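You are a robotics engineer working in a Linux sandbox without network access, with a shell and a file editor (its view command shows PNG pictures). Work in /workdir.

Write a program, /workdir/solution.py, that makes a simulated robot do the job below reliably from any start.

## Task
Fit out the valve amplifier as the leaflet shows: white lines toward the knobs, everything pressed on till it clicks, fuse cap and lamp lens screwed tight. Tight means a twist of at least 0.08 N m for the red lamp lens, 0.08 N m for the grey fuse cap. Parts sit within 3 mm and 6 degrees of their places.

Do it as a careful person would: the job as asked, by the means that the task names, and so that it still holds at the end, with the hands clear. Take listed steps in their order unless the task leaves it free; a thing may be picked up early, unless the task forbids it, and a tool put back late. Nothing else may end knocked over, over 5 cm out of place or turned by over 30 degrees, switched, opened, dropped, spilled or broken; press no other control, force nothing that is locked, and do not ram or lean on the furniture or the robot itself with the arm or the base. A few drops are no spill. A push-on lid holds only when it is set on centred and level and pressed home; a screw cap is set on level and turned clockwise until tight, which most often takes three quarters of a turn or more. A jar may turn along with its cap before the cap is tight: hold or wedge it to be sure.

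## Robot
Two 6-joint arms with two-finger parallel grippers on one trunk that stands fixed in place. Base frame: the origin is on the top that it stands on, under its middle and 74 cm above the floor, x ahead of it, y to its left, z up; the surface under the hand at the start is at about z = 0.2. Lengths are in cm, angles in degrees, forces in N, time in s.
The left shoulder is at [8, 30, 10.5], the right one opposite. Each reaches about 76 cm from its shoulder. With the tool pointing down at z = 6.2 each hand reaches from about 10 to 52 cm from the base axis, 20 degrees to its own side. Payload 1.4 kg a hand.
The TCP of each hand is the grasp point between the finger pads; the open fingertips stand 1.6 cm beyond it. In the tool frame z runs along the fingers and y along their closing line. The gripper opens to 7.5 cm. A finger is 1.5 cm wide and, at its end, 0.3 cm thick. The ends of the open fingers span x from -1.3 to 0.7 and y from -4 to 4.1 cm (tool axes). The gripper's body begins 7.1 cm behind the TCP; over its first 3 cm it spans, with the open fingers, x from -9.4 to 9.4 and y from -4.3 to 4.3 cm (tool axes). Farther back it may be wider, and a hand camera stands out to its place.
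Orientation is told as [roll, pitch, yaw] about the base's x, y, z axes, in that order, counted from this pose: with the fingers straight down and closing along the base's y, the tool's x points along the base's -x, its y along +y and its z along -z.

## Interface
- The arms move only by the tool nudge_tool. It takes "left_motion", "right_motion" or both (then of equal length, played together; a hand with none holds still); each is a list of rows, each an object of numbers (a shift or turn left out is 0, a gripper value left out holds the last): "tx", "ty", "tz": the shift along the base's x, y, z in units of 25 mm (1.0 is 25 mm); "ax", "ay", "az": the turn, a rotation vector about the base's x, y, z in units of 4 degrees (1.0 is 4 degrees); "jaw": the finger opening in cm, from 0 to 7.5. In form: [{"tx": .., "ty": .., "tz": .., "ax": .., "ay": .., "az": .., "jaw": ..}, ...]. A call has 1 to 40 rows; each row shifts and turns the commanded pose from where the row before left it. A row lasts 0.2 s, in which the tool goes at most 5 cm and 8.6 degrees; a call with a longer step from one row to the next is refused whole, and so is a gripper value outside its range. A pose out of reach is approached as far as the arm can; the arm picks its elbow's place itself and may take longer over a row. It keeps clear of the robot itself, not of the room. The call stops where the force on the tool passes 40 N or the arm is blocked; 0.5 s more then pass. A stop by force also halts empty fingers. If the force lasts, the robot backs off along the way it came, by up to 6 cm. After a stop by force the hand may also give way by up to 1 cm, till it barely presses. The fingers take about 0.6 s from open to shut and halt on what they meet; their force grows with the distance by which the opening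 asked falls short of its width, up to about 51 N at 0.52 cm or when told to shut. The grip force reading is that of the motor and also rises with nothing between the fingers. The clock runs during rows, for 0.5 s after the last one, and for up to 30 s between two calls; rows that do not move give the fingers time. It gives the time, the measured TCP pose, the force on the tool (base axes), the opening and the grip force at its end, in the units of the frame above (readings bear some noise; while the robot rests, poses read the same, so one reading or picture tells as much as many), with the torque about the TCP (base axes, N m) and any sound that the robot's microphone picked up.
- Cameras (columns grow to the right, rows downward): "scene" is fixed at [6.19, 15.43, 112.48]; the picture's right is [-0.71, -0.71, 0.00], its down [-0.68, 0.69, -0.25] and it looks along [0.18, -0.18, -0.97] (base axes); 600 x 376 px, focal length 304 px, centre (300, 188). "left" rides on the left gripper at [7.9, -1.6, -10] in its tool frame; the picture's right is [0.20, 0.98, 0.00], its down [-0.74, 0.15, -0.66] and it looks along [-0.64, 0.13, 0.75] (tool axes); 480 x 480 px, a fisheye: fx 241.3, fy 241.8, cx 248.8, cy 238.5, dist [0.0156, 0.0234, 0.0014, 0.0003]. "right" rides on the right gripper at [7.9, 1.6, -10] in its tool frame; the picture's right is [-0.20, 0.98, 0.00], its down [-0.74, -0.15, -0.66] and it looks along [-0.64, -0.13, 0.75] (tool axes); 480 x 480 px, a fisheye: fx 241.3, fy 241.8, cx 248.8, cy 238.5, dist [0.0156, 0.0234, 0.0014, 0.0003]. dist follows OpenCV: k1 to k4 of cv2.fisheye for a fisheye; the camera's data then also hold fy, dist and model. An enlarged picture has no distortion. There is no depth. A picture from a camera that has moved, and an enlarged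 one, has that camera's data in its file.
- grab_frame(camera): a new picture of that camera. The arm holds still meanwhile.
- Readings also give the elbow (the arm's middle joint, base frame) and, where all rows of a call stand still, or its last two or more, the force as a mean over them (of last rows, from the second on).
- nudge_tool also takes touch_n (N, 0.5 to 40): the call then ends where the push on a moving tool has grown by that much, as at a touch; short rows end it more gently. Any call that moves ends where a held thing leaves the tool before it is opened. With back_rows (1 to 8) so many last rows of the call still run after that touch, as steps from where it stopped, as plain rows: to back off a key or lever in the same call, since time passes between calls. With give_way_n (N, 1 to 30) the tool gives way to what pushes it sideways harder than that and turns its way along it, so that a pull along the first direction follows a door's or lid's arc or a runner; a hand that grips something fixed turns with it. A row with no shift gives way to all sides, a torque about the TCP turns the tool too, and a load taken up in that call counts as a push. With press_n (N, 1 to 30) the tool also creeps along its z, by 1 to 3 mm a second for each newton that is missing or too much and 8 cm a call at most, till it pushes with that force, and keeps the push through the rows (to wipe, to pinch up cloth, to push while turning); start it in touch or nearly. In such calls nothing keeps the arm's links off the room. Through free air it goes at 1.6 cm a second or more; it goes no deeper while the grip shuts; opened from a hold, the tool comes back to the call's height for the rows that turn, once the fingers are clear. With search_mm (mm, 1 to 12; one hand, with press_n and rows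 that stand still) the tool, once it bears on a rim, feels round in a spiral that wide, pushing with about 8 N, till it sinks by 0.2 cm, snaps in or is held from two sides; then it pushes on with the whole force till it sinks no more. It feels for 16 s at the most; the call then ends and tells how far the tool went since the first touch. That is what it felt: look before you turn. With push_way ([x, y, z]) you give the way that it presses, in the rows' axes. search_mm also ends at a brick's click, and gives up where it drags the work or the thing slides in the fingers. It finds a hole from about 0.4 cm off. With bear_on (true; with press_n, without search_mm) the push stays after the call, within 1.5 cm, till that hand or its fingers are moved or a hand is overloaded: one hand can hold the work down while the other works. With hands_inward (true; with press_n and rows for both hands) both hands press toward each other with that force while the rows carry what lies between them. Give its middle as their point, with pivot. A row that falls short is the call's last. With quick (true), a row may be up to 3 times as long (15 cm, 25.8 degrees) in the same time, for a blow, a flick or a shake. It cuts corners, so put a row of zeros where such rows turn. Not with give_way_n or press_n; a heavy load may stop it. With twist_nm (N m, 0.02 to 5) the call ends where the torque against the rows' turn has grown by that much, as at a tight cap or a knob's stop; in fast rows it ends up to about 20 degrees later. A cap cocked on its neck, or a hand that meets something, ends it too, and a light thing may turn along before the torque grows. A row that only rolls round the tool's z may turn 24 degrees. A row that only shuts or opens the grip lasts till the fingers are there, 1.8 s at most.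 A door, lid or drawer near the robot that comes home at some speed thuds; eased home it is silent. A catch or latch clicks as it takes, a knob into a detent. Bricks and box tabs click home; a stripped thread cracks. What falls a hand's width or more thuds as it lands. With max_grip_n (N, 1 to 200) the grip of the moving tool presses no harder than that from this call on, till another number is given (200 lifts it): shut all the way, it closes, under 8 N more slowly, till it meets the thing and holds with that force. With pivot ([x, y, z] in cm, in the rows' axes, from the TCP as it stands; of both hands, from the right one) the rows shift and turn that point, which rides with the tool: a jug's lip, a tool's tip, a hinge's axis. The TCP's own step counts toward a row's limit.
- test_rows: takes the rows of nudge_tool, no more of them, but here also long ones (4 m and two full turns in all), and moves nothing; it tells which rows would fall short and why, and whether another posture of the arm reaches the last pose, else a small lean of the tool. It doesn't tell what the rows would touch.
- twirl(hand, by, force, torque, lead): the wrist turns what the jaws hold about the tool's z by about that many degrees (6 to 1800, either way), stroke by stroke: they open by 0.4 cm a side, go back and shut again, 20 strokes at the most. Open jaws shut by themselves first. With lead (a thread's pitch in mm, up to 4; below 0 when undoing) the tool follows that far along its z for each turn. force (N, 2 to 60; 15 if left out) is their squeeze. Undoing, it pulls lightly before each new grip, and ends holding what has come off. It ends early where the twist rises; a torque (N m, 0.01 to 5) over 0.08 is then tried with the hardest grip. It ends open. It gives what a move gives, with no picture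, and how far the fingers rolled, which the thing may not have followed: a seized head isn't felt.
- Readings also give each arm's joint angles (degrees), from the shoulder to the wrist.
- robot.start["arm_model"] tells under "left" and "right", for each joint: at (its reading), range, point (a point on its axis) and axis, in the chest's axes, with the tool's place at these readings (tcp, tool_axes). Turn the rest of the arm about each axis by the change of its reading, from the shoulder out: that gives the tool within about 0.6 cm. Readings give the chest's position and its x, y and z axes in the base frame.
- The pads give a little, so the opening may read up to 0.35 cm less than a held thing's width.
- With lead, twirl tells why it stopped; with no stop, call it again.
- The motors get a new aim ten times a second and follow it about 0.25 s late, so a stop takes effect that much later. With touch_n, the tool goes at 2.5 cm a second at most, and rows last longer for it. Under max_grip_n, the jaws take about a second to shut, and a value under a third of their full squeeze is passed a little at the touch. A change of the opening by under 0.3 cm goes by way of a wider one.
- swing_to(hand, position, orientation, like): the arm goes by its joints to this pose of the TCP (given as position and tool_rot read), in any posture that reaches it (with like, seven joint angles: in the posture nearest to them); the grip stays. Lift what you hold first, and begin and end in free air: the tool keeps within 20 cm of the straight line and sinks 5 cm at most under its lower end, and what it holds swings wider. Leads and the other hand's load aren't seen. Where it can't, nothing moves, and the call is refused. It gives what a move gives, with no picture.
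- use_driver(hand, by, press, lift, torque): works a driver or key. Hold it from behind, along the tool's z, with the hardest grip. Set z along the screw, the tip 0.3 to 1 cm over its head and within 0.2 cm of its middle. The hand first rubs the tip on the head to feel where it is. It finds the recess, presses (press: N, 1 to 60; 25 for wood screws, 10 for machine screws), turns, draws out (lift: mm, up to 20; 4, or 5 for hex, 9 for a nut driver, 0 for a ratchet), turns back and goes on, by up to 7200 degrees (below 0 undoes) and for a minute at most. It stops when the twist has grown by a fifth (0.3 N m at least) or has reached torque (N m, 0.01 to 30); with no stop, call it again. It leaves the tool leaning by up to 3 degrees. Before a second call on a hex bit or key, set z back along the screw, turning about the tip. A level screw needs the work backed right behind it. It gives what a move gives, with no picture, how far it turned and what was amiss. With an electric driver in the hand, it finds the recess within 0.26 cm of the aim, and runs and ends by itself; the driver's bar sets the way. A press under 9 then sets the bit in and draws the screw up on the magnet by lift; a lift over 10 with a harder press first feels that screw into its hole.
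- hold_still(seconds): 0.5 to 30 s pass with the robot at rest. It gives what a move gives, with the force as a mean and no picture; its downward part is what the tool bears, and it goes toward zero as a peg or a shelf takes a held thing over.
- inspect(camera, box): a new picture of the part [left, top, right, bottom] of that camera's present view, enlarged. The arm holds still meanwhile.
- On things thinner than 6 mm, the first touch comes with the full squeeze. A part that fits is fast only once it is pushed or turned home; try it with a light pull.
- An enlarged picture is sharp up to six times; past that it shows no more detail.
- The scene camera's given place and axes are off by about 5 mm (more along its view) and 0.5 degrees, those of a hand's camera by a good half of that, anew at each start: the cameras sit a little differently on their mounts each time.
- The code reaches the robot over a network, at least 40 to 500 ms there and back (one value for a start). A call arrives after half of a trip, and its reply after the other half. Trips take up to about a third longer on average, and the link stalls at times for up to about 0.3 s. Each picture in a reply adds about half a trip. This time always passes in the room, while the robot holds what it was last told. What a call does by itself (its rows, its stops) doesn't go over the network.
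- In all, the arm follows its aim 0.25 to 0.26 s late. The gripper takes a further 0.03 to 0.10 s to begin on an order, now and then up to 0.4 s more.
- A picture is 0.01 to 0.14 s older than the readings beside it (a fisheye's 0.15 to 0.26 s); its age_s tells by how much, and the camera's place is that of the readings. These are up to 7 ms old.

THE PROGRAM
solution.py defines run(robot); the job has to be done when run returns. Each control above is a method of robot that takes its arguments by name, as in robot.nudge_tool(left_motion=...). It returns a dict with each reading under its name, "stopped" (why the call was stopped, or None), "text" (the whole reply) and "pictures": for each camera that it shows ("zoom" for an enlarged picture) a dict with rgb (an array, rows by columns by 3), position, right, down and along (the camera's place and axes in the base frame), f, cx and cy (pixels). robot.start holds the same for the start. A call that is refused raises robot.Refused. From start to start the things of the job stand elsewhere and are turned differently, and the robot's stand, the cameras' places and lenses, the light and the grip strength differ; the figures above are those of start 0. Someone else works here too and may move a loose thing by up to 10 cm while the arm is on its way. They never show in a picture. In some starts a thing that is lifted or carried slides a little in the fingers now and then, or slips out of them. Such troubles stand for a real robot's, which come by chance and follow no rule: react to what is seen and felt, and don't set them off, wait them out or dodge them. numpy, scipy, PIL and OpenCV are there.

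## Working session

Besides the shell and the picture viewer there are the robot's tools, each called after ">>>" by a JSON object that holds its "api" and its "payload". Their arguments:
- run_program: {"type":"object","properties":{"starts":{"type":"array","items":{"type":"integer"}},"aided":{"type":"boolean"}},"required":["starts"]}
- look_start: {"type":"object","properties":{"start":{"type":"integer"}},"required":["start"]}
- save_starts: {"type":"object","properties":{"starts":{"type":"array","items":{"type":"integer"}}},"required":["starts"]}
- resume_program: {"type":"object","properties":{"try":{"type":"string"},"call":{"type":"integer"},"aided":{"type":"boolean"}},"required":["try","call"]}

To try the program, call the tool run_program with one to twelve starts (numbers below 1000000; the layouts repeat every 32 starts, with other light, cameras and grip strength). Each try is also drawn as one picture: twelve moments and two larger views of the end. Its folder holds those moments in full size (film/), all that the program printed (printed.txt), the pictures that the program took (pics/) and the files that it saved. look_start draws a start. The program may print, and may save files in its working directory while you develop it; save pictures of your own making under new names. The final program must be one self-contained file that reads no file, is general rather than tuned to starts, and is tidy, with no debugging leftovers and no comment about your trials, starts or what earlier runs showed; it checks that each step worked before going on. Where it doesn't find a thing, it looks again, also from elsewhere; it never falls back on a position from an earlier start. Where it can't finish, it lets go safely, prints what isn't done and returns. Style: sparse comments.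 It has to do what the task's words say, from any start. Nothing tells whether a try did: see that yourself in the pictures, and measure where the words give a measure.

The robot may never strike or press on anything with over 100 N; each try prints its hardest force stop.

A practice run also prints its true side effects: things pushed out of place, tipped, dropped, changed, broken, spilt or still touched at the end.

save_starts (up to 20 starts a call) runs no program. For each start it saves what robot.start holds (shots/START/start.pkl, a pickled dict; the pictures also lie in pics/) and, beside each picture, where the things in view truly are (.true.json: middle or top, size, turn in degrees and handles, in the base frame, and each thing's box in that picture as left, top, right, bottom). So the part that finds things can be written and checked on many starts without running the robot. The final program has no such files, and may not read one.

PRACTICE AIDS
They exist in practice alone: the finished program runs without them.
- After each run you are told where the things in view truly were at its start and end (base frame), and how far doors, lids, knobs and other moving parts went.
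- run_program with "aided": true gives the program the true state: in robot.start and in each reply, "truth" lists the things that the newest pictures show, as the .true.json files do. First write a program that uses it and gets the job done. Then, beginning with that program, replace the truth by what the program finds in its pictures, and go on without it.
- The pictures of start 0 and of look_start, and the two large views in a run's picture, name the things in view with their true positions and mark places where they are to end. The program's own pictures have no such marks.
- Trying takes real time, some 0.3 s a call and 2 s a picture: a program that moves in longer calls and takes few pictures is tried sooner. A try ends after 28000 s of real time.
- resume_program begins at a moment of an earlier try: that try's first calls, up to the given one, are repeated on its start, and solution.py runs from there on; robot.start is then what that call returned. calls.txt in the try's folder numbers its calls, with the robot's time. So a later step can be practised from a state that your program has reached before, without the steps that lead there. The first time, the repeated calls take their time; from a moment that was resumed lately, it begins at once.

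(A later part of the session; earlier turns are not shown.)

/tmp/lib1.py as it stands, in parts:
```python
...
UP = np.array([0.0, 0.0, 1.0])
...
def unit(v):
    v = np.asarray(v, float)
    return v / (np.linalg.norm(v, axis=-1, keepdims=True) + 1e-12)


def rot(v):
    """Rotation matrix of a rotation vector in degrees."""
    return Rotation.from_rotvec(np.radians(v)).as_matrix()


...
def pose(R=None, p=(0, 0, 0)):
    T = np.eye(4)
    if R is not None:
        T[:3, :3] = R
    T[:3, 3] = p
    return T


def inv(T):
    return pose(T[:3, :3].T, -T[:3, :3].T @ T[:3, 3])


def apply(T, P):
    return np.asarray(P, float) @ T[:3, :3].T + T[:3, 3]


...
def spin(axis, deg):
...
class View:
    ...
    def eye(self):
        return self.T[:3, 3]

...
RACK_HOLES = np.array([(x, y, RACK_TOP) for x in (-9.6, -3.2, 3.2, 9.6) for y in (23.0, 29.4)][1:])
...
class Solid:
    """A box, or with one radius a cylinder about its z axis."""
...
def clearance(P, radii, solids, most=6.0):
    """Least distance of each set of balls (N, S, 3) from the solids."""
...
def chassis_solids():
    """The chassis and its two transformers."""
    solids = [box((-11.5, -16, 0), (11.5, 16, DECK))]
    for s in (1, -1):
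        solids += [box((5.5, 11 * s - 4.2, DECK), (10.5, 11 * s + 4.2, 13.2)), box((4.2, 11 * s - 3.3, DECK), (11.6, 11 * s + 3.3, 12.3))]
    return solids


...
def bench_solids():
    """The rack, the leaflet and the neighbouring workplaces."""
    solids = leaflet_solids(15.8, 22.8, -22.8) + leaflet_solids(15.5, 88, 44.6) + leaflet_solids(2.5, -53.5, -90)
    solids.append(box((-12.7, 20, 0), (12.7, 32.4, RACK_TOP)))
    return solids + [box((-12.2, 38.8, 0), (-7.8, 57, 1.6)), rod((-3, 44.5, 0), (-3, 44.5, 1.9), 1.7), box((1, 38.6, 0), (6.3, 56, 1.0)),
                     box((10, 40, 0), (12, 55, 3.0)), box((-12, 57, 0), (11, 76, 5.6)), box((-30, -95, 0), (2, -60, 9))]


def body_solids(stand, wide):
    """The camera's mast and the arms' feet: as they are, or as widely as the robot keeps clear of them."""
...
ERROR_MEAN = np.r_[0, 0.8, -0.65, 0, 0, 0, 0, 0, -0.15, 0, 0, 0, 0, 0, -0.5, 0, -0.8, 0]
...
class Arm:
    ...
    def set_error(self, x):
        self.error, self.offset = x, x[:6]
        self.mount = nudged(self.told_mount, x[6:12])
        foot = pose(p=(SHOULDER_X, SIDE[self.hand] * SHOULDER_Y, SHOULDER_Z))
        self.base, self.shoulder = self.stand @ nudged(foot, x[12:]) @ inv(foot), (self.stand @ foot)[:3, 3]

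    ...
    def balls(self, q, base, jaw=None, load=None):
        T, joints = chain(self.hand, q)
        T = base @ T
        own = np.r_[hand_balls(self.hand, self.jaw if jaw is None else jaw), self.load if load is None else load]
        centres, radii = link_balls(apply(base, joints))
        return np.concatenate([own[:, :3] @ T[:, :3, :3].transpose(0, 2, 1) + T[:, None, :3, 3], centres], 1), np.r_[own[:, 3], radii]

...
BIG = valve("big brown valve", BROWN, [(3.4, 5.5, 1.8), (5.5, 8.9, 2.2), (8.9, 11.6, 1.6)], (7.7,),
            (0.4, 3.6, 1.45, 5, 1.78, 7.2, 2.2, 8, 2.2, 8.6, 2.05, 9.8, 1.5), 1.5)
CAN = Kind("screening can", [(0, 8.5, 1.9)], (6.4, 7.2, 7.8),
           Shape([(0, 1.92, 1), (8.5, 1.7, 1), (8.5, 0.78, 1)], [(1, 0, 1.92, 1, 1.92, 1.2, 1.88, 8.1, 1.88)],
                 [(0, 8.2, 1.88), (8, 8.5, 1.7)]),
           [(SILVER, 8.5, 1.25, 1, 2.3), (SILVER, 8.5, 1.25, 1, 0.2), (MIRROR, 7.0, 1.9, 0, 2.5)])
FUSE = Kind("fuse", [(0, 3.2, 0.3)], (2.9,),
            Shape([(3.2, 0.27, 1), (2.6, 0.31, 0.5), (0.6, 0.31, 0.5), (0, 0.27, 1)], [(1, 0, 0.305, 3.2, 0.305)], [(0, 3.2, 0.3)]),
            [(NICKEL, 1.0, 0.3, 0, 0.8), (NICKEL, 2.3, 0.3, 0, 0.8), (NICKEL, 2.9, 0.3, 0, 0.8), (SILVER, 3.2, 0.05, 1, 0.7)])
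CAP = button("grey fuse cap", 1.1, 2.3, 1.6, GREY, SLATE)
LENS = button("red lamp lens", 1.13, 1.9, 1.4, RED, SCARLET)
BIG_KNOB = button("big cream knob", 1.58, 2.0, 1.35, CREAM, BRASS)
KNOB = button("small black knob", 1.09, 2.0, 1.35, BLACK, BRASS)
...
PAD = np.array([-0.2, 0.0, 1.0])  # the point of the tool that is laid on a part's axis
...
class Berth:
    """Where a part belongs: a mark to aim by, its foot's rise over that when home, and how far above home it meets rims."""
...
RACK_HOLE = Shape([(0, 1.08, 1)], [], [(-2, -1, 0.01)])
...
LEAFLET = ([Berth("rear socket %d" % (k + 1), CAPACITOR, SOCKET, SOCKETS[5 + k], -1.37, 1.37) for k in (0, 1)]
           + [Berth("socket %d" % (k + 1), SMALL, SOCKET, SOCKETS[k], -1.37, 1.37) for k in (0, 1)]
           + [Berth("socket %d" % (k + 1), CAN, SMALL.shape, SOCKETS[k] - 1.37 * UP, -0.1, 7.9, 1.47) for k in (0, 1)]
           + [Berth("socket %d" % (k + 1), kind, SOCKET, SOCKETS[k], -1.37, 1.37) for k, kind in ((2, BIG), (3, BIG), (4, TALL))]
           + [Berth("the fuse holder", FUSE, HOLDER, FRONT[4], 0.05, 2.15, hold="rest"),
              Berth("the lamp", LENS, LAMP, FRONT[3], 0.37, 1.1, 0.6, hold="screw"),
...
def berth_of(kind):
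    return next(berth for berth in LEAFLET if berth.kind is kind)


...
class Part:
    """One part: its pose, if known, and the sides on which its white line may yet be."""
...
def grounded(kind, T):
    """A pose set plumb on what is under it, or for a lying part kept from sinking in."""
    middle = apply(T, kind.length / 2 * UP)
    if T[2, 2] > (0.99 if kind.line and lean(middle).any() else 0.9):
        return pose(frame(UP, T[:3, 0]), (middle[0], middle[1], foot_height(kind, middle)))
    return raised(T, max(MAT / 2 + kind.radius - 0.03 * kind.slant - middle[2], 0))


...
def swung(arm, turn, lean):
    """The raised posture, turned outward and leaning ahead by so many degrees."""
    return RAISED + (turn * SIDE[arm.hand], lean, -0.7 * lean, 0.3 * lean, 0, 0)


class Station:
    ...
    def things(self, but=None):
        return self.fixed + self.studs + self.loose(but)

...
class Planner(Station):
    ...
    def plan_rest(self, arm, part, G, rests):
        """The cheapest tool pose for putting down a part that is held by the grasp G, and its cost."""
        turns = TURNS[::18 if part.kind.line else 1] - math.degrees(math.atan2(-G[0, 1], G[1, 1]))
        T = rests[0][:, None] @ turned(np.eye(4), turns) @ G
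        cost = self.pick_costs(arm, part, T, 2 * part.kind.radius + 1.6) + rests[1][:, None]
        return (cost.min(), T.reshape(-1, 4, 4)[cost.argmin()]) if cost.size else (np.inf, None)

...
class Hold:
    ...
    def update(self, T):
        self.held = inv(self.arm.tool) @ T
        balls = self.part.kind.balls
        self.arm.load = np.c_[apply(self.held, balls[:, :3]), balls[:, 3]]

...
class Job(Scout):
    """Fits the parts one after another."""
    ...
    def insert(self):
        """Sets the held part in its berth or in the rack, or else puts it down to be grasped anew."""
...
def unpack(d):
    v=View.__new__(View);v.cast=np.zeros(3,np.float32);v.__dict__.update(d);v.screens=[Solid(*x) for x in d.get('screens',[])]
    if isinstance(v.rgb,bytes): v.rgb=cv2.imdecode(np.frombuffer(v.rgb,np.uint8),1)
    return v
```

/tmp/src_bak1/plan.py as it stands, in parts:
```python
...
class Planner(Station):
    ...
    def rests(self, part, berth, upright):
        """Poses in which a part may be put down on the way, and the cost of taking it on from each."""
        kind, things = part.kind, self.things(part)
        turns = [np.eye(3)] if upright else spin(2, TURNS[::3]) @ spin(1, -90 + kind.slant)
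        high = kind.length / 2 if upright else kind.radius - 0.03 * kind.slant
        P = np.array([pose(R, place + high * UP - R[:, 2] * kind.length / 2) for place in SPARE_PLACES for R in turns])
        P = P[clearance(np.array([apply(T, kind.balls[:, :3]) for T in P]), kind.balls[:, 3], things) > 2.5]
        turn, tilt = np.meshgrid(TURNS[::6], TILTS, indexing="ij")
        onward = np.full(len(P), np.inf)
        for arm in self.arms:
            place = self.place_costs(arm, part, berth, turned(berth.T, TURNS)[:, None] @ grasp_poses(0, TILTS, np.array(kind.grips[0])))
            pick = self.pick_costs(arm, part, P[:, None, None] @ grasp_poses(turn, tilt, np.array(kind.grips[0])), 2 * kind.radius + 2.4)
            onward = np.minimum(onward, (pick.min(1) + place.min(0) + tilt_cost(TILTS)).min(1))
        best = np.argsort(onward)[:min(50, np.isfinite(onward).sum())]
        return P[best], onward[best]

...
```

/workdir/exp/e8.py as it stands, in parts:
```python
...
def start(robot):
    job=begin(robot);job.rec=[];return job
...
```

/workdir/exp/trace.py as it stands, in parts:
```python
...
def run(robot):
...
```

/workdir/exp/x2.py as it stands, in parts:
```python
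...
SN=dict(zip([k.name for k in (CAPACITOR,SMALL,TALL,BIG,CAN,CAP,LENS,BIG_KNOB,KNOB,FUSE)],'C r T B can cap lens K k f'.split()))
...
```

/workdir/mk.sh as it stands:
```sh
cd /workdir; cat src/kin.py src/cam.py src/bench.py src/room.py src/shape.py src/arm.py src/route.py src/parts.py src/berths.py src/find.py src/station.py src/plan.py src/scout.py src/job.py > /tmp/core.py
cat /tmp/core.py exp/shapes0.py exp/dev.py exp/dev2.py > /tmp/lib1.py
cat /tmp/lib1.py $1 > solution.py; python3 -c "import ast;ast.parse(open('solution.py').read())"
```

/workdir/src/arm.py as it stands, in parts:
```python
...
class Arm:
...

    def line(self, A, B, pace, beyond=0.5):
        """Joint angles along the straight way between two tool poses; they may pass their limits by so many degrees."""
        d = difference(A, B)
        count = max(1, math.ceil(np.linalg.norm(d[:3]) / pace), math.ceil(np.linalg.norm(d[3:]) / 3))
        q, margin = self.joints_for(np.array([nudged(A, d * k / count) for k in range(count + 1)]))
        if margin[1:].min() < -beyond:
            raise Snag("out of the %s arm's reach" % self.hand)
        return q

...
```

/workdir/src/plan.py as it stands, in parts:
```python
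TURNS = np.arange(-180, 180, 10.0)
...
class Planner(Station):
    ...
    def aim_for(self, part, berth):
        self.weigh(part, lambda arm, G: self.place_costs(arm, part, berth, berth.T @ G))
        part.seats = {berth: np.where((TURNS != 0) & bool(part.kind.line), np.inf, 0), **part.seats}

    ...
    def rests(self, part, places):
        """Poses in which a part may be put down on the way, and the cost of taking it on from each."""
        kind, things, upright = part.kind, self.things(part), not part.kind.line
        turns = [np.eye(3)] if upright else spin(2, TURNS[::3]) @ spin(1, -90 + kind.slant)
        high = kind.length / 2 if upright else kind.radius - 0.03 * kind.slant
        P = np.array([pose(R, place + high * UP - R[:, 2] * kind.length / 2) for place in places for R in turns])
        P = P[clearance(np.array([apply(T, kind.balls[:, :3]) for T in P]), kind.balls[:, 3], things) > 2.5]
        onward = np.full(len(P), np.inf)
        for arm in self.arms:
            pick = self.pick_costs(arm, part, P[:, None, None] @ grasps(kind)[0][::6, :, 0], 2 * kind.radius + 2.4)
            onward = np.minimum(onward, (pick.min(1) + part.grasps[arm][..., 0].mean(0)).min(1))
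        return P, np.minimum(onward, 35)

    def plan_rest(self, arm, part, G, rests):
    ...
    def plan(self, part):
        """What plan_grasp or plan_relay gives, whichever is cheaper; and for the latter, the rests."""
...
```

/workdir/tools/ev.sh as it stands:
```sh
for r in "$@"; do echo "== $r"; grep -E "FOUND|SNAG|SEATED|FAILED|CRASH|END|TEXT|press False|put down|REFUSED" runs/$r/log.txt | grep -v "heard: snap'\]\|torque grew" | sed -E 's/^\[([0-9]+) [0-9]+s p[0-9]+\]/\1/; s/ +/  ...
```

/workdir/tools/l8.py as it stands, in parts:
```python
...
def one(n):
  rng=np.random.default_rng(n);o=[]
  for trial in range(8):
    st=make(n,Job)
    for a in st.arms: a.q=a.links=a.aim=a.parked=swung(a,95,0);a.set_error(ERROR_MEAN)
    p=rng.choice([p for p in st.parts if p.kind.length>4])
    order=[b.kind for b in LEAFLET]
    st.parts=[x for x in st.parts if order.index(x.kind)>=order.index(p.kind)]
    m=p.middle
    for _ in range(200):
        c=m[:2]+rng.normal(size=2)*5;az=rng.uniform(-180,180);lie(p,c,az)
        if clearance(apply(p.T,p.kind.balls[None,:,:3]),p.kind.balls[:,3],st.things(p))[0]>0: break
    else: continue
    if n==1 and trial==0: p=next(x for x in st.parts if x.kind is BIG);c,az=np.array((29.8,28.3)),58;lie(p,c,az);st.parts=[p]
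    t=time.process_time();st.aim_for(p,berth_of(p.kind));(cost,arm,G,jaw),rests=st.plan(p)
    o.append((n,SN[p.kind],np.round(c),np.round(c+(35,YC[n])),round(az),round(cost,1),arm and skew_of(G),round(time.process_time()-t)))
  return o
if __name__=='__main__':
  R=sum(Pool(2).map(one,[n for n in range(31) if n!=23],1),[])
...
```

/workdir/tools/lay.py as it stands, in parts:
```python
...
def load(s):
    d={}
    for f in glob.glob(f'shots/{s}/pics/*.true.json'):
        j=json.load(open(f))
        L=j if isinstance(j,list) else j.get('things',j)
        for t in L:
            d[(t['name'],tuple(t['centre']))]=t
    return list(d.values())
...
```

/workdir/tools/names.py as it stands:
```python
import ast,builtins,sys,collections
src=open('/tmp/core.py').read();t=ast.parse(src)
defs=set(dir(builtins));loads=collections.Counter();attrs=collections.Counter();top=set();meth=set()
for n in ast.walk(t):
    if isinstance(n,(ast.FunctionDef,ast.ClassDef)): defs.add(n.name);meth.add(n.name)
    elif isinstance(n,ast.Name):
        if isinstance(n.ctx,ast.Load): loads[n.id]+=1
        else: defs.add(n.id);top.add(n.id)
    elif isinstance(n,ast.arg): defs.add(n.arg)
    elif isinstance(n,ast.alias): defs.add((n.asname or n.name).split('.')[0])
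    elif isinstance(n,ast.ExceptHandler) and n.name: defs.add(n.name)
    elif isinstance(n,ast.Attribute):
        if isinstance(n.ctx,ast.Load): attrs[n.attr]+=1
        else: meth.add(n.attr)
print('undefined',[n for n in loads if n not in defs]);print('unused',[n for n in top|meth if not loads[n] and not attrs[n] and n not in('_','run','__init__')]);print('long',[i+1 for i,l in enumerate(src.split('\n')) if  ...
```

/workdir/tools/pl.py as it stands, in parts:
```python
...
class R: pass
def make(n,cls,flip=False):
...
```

```bash
cd /workdir; export OMP_NUM_THREADS=1; cat > /tmp/e.py <<'E'
import sys; sys.path.insert(0,'tools'); from sub import sub
sub('src/plan.py','''        kind, things, upright = part.kind, self.things(part), not part.kind.line
        turns = [np.eye(3)] if upright else spin(2, TURNS[::3]) @ spin(1, -90 + kind.slant)
        high = kind.length / 2 if upright else kind.radius - 0.03 * kind.slant
        P = np.array([pose(R, place + high * UP - R[:, 2] * kind.length / 2) for place in places for R in turns])
''','''        kind, things = part.kind, self.things(part)
        ways = [] if kind.line else [(np.eye(3), kind.length / 2)]
        if kind.line or part.T is None or not part.upright:
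            ways += [(R, kind.radius - 0.03 * kind.slant) for R in spin(2, TURNS[::3]) @ spin(1, -90 + kind.slant)]
        P = np.array([pose(R, place + high * UP - R[:, 2] * kind.length / 2) for place in places for R, high in ways])
''')
sub('src/plan.py','''        return P, np.minimum(onward, 35)
''','''        return P, np.minimum(onward, 35) + 6 * (P[:, 2, 2] < 0.9) * (not kind.line)
''')
E
python3 /tmp/e.py; sh mk.sh exp/trace.py; cat > tools/st.py <<'E'
from pl import *
def state(run,k):
    n=int(run.split('start')[1]);r=R();r.start=pickle.load(open('shots/0/start.pkl','rb'));job=Job(r)
    k,_,A,P,(sc,rack,casts)=pickle.load(open('runs/%s/state%02d.pkl'%(run,k),'rb'));job.scene=unpack(sc);job.unknown=[]
    for arm,d in zip(job.arms,A): arm.__dict__.update(d)
    for p,(T,f,b,u) in zip(job.parts,P): p.T,p.fitted,p.berth,p.unseen=T,f,None if b is None else LEAFLET[b],u
    job.body=body_solids(job.arms[0].stand,False)
    job.fixed=chassis_solids()+[Solid(rack@s.T,s.half) for s in bench_solids()]+job.body
    job.rack=[Berth("the rack",None,RACK_HOLE,place,-1.4,1.4,hold="rest") for place in apply(rack,RACK_HOLES)]
    return job
def lie(p,c,az):
    k=p.kind;R=spin(2,az)@spin(1,90-k.slant);p.T=pose(R,np.r_[c,k.radius-.03*k.slant+.05]-R[:,2]*k.length/2)
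E
cat > /tmp/t.py <<'E'
import sys;sys.path.insert(0,'tools')
from st import *
job=state('037_start161',7);p=next(p for p in job.parts if p.kind is BIG and not p.fitted)
for c,az in(((29.8,28.3),58),((22.3,30.9),77),((33,28),58),((36,28),20)):
    lie(p,np.array(c),az);job.aim_for(p,LEAFLET[7]);t=time.process_time();(cost,arm,G,jaw),rests=job.plan(p);print(c,cost,arm and (arm.hand,G[2,1],jaw),time.process_time()-t)
E
python3 /tmp/t.py; sed -i 's/if p.kind.length>4\])/if not p.kind.line and p.kind is not FUSE])/; s/if n==1 and trial==0/if 0/; s/range(8)/range(3)/' tools/l8.py;  time python3 tools/l8.py
```

```text
(29.8, 28.3) 30.618815956694846 ('left', np.float64(0.592395585380133), 7.5) 1.300698279
(22.3, 30.9) 19.942994725185233 ('left', np.float64(0.0), 6.800000000000001) 0.6591556540000001
(33, 28) 35.62177592367459 ('left', np.float64(0.592395585380133), 7.5) 1.0582931239999995
(36, 28) inf None 1.0466656940000005
90
3 lens [-22. -17.] [ 13. -29.] 31 inf None 4
14 k [-23. -22.] [ 12. -35.] 94 41.9 0 23
15 lens [-21. -16.] [ 14. -39.] -40 40.7 0 8
real	1m40.669s
user	3m13.815s
sys	0m0.980s
```

```bash
cd /workdir; export OMP_NUM_THREADS=1; cat > tools/l9.py <<'E'
from st import *
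from multiprocessing import Pool
def one(n):
  rng=np.random.default_rng(n);o=[]
  for kind in (CAN,(CAP,LENS,KNOB,BIG_KNOB,FUSE)[n%5]):
    st=make(n,Job)
    for a in st.arms: a.q=a.links=a.aim=a.parked=swung(a,95,0);a.set_error(ERROR_MEAN)
    L=[p for p in st.parts if p.kind is kind]
    if not L: continue
    p=L[0];order=[b.kind for b in LEAFLET]
    st.parts=[x for x in st.parts if order.index(x.kind)>=order.index(p.kind)]
    for b in LEAFLET[:order.index(kind)]: x=Part(b.kind);x.T=b.T;x.fitted=True;x.berth=b;st.parts.append(x)
    m=p.middle
    for _ in range(200):
        c=m[:2]+rng.normal(size=2)*4;az=rng.uniform(-180,180);lie(p,c,az);p.T[2,3]+=.15
        if clearance(apply(p.T,p.kind.balls[None,:,:3]),p.kind.balls[:,3],st.things(p))[0]>0: break
    else: continue
    s='%d %s %s'%(n,SN[kind],np.round(c))
    for step in range(4):
        st.aim_for(p,berth_of(kind));(cost,arm,G,jaw),rests=st.plan(p);s+=' %s%.0f'%('U' if p.upright else 'L',cost)
        if not rests or not arm: s+=' END';break
        H=inv(G@pose(p=PAD));H=pose(rot(np.degrees(np.cross(H[:3,2],unit(H[:3,2]*(1,0,1))))))@H;H[1,3]=0;H=pose(p=PAD)@H
        p.T=None;c2,T=st.plan_rest(arm,p,inv(H),rests)
        if c2==np.inf: s+=' NOREST';break
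        p.T=grounded(kind,T@H)
    o.append(s)
  return o
if __name__=='__main__':
  for r in Pool(2).map(one,[n for n in range(20)],1): print(*r,sep=' | ')
E
time python3 tools/l9.py
```

```text
0 can [ -4. -30.] L9 END | 0 cap [ 13. -27.] L8 END
1 can [ -4. -19.] L22 L3 END | 1 lens [-10. -31.] L5 END
2 can [-21. -17.] L13 END | 2 k [  7. -25.] L19 L4 END
3 can [-14. -36.] L9 END | 3 K [  7. -45.] L14 L3 END
4 can [  4. -41.] L7 END | 4 f [-6. 19.] Linf END
5 can [ 19. -33.] L18 L7 END | 5 cap [-11. -21.] L4 END
6 can [ -1. -34.] L13 L2 END | 6 lens [-23. -28.] L5 END
7 can [ -1. -29.] L9 END | 7 k [-13. -38.] L21 L6 END
8 can [-20. -35.] L6 END | 8 K [ -7. -29.] L3 END
9 can [-21.  -9.] L36 L2 END | 9 f [-13.  15.] L53 L53 L53 L53
10 can [-13. -34.] L10 END | 10 cap [ -5. -20.] L8 END
11 can [-20. -15.] L20 U2 END | 11 lens [ -3. -35.] L8 END
12 can [  6. -39.] L5 END | 12 k [-17. -28.] L26 L4 END
13 can [  1. -35.] L7 END | 13 K [-15. -13.] L18 END
14 can [-20.  -2.] L10 END | 14 f [-8. 34.] L60 L54 L53 L53
15 can [-15. -32.] L3 END | 15 cap [ -0. -32.] L17 L4 END
16 can [-20. -19.] L31 L4 END | 16 lens [-14.  -4.] L4 END
17 can [ -8. -34.] L16 L4 END | 17 k [ -8. -29.] L4 END
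18 can [ -8. -28.] L3 END | 18 K [ 11. -26.] L13 L2 END
19 can [-22. -20.] L4 END | 19 f [-6. 18.] Linf END
real	1m49.005s
user	3m30.435s
sys	0m1.003s
```

```bash
cd /workdir; sed -i 's/def line(self, A, B, pace, beyond=0.5):/def line(self, A, B, pace, beyond=2.0):/' src/arm.py; sh mk.sh exp/trace.py; python3 tools/names.py; sed -i 's/grep -vE "SEATED \\w+ \\\[\\.0 \\.0 (\\.0|-\\.3)\\\] yaw -?\[012\]?(\\.0)? ?tilt 0 fitted True"/grep -vE "it sank and bears|SEATED \\w+ \\[-?\\.[012] -?\\.[012] (\\.0|-\\.3)\\] yaw -?[012]?(\\.0)? ?tilt 0 fitted True|SEATED (lens|cap) \\[-?\\.[012] -?\\.[012] \\.0\\] yaw tilt 0"/' tools/ev.sh; N=14 W=190 sh tools/ev.sh 037_start166 037_start171
```

```text
undefined []
unused []
long []
== 037_start166
113 FOUND
441 put down T[-21.2 36.4 1.8]L-30
879 TEXT test_rows None ["right hand would fall short: row 14 (row 14: the arm would meet the robot's body; short by 2.4 cm and 5.0 degrees; no clear posture reaches the last pose from here;
879 SNAG the right arm would come too near the robot's body @ persist:2356 <lambda>:2592 fit:2365 fetch:2269 pick:2000 reach:1601 go:1438 travel:836 vet:785
884 TEXT test_rows None ["right hand would fall short: row 4 (row 4: the arm would meet the robot's body; short by 2.2 cm and 2.0 degrees; no clear posture reaches the last pose from here; i
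884 SNAG the right arm would come too near the robot's body @ persist:2356 <lambda>:2592 fit:2365 fetch:2269 pick:2000 reach:1601 go:1438 travel:836 vet:785
949 END [] cpu79 real1896
== 037_start171
106 FOUND f?
122 FOUND
387 put down B[-25.1 .4 2.1]L0
465  None ["left hand : row 1 (row 1: the arm would meet the robot's body; short by 0.9 cm and 3.0 degrees)"]
974 END [] cpu79 real2137
```

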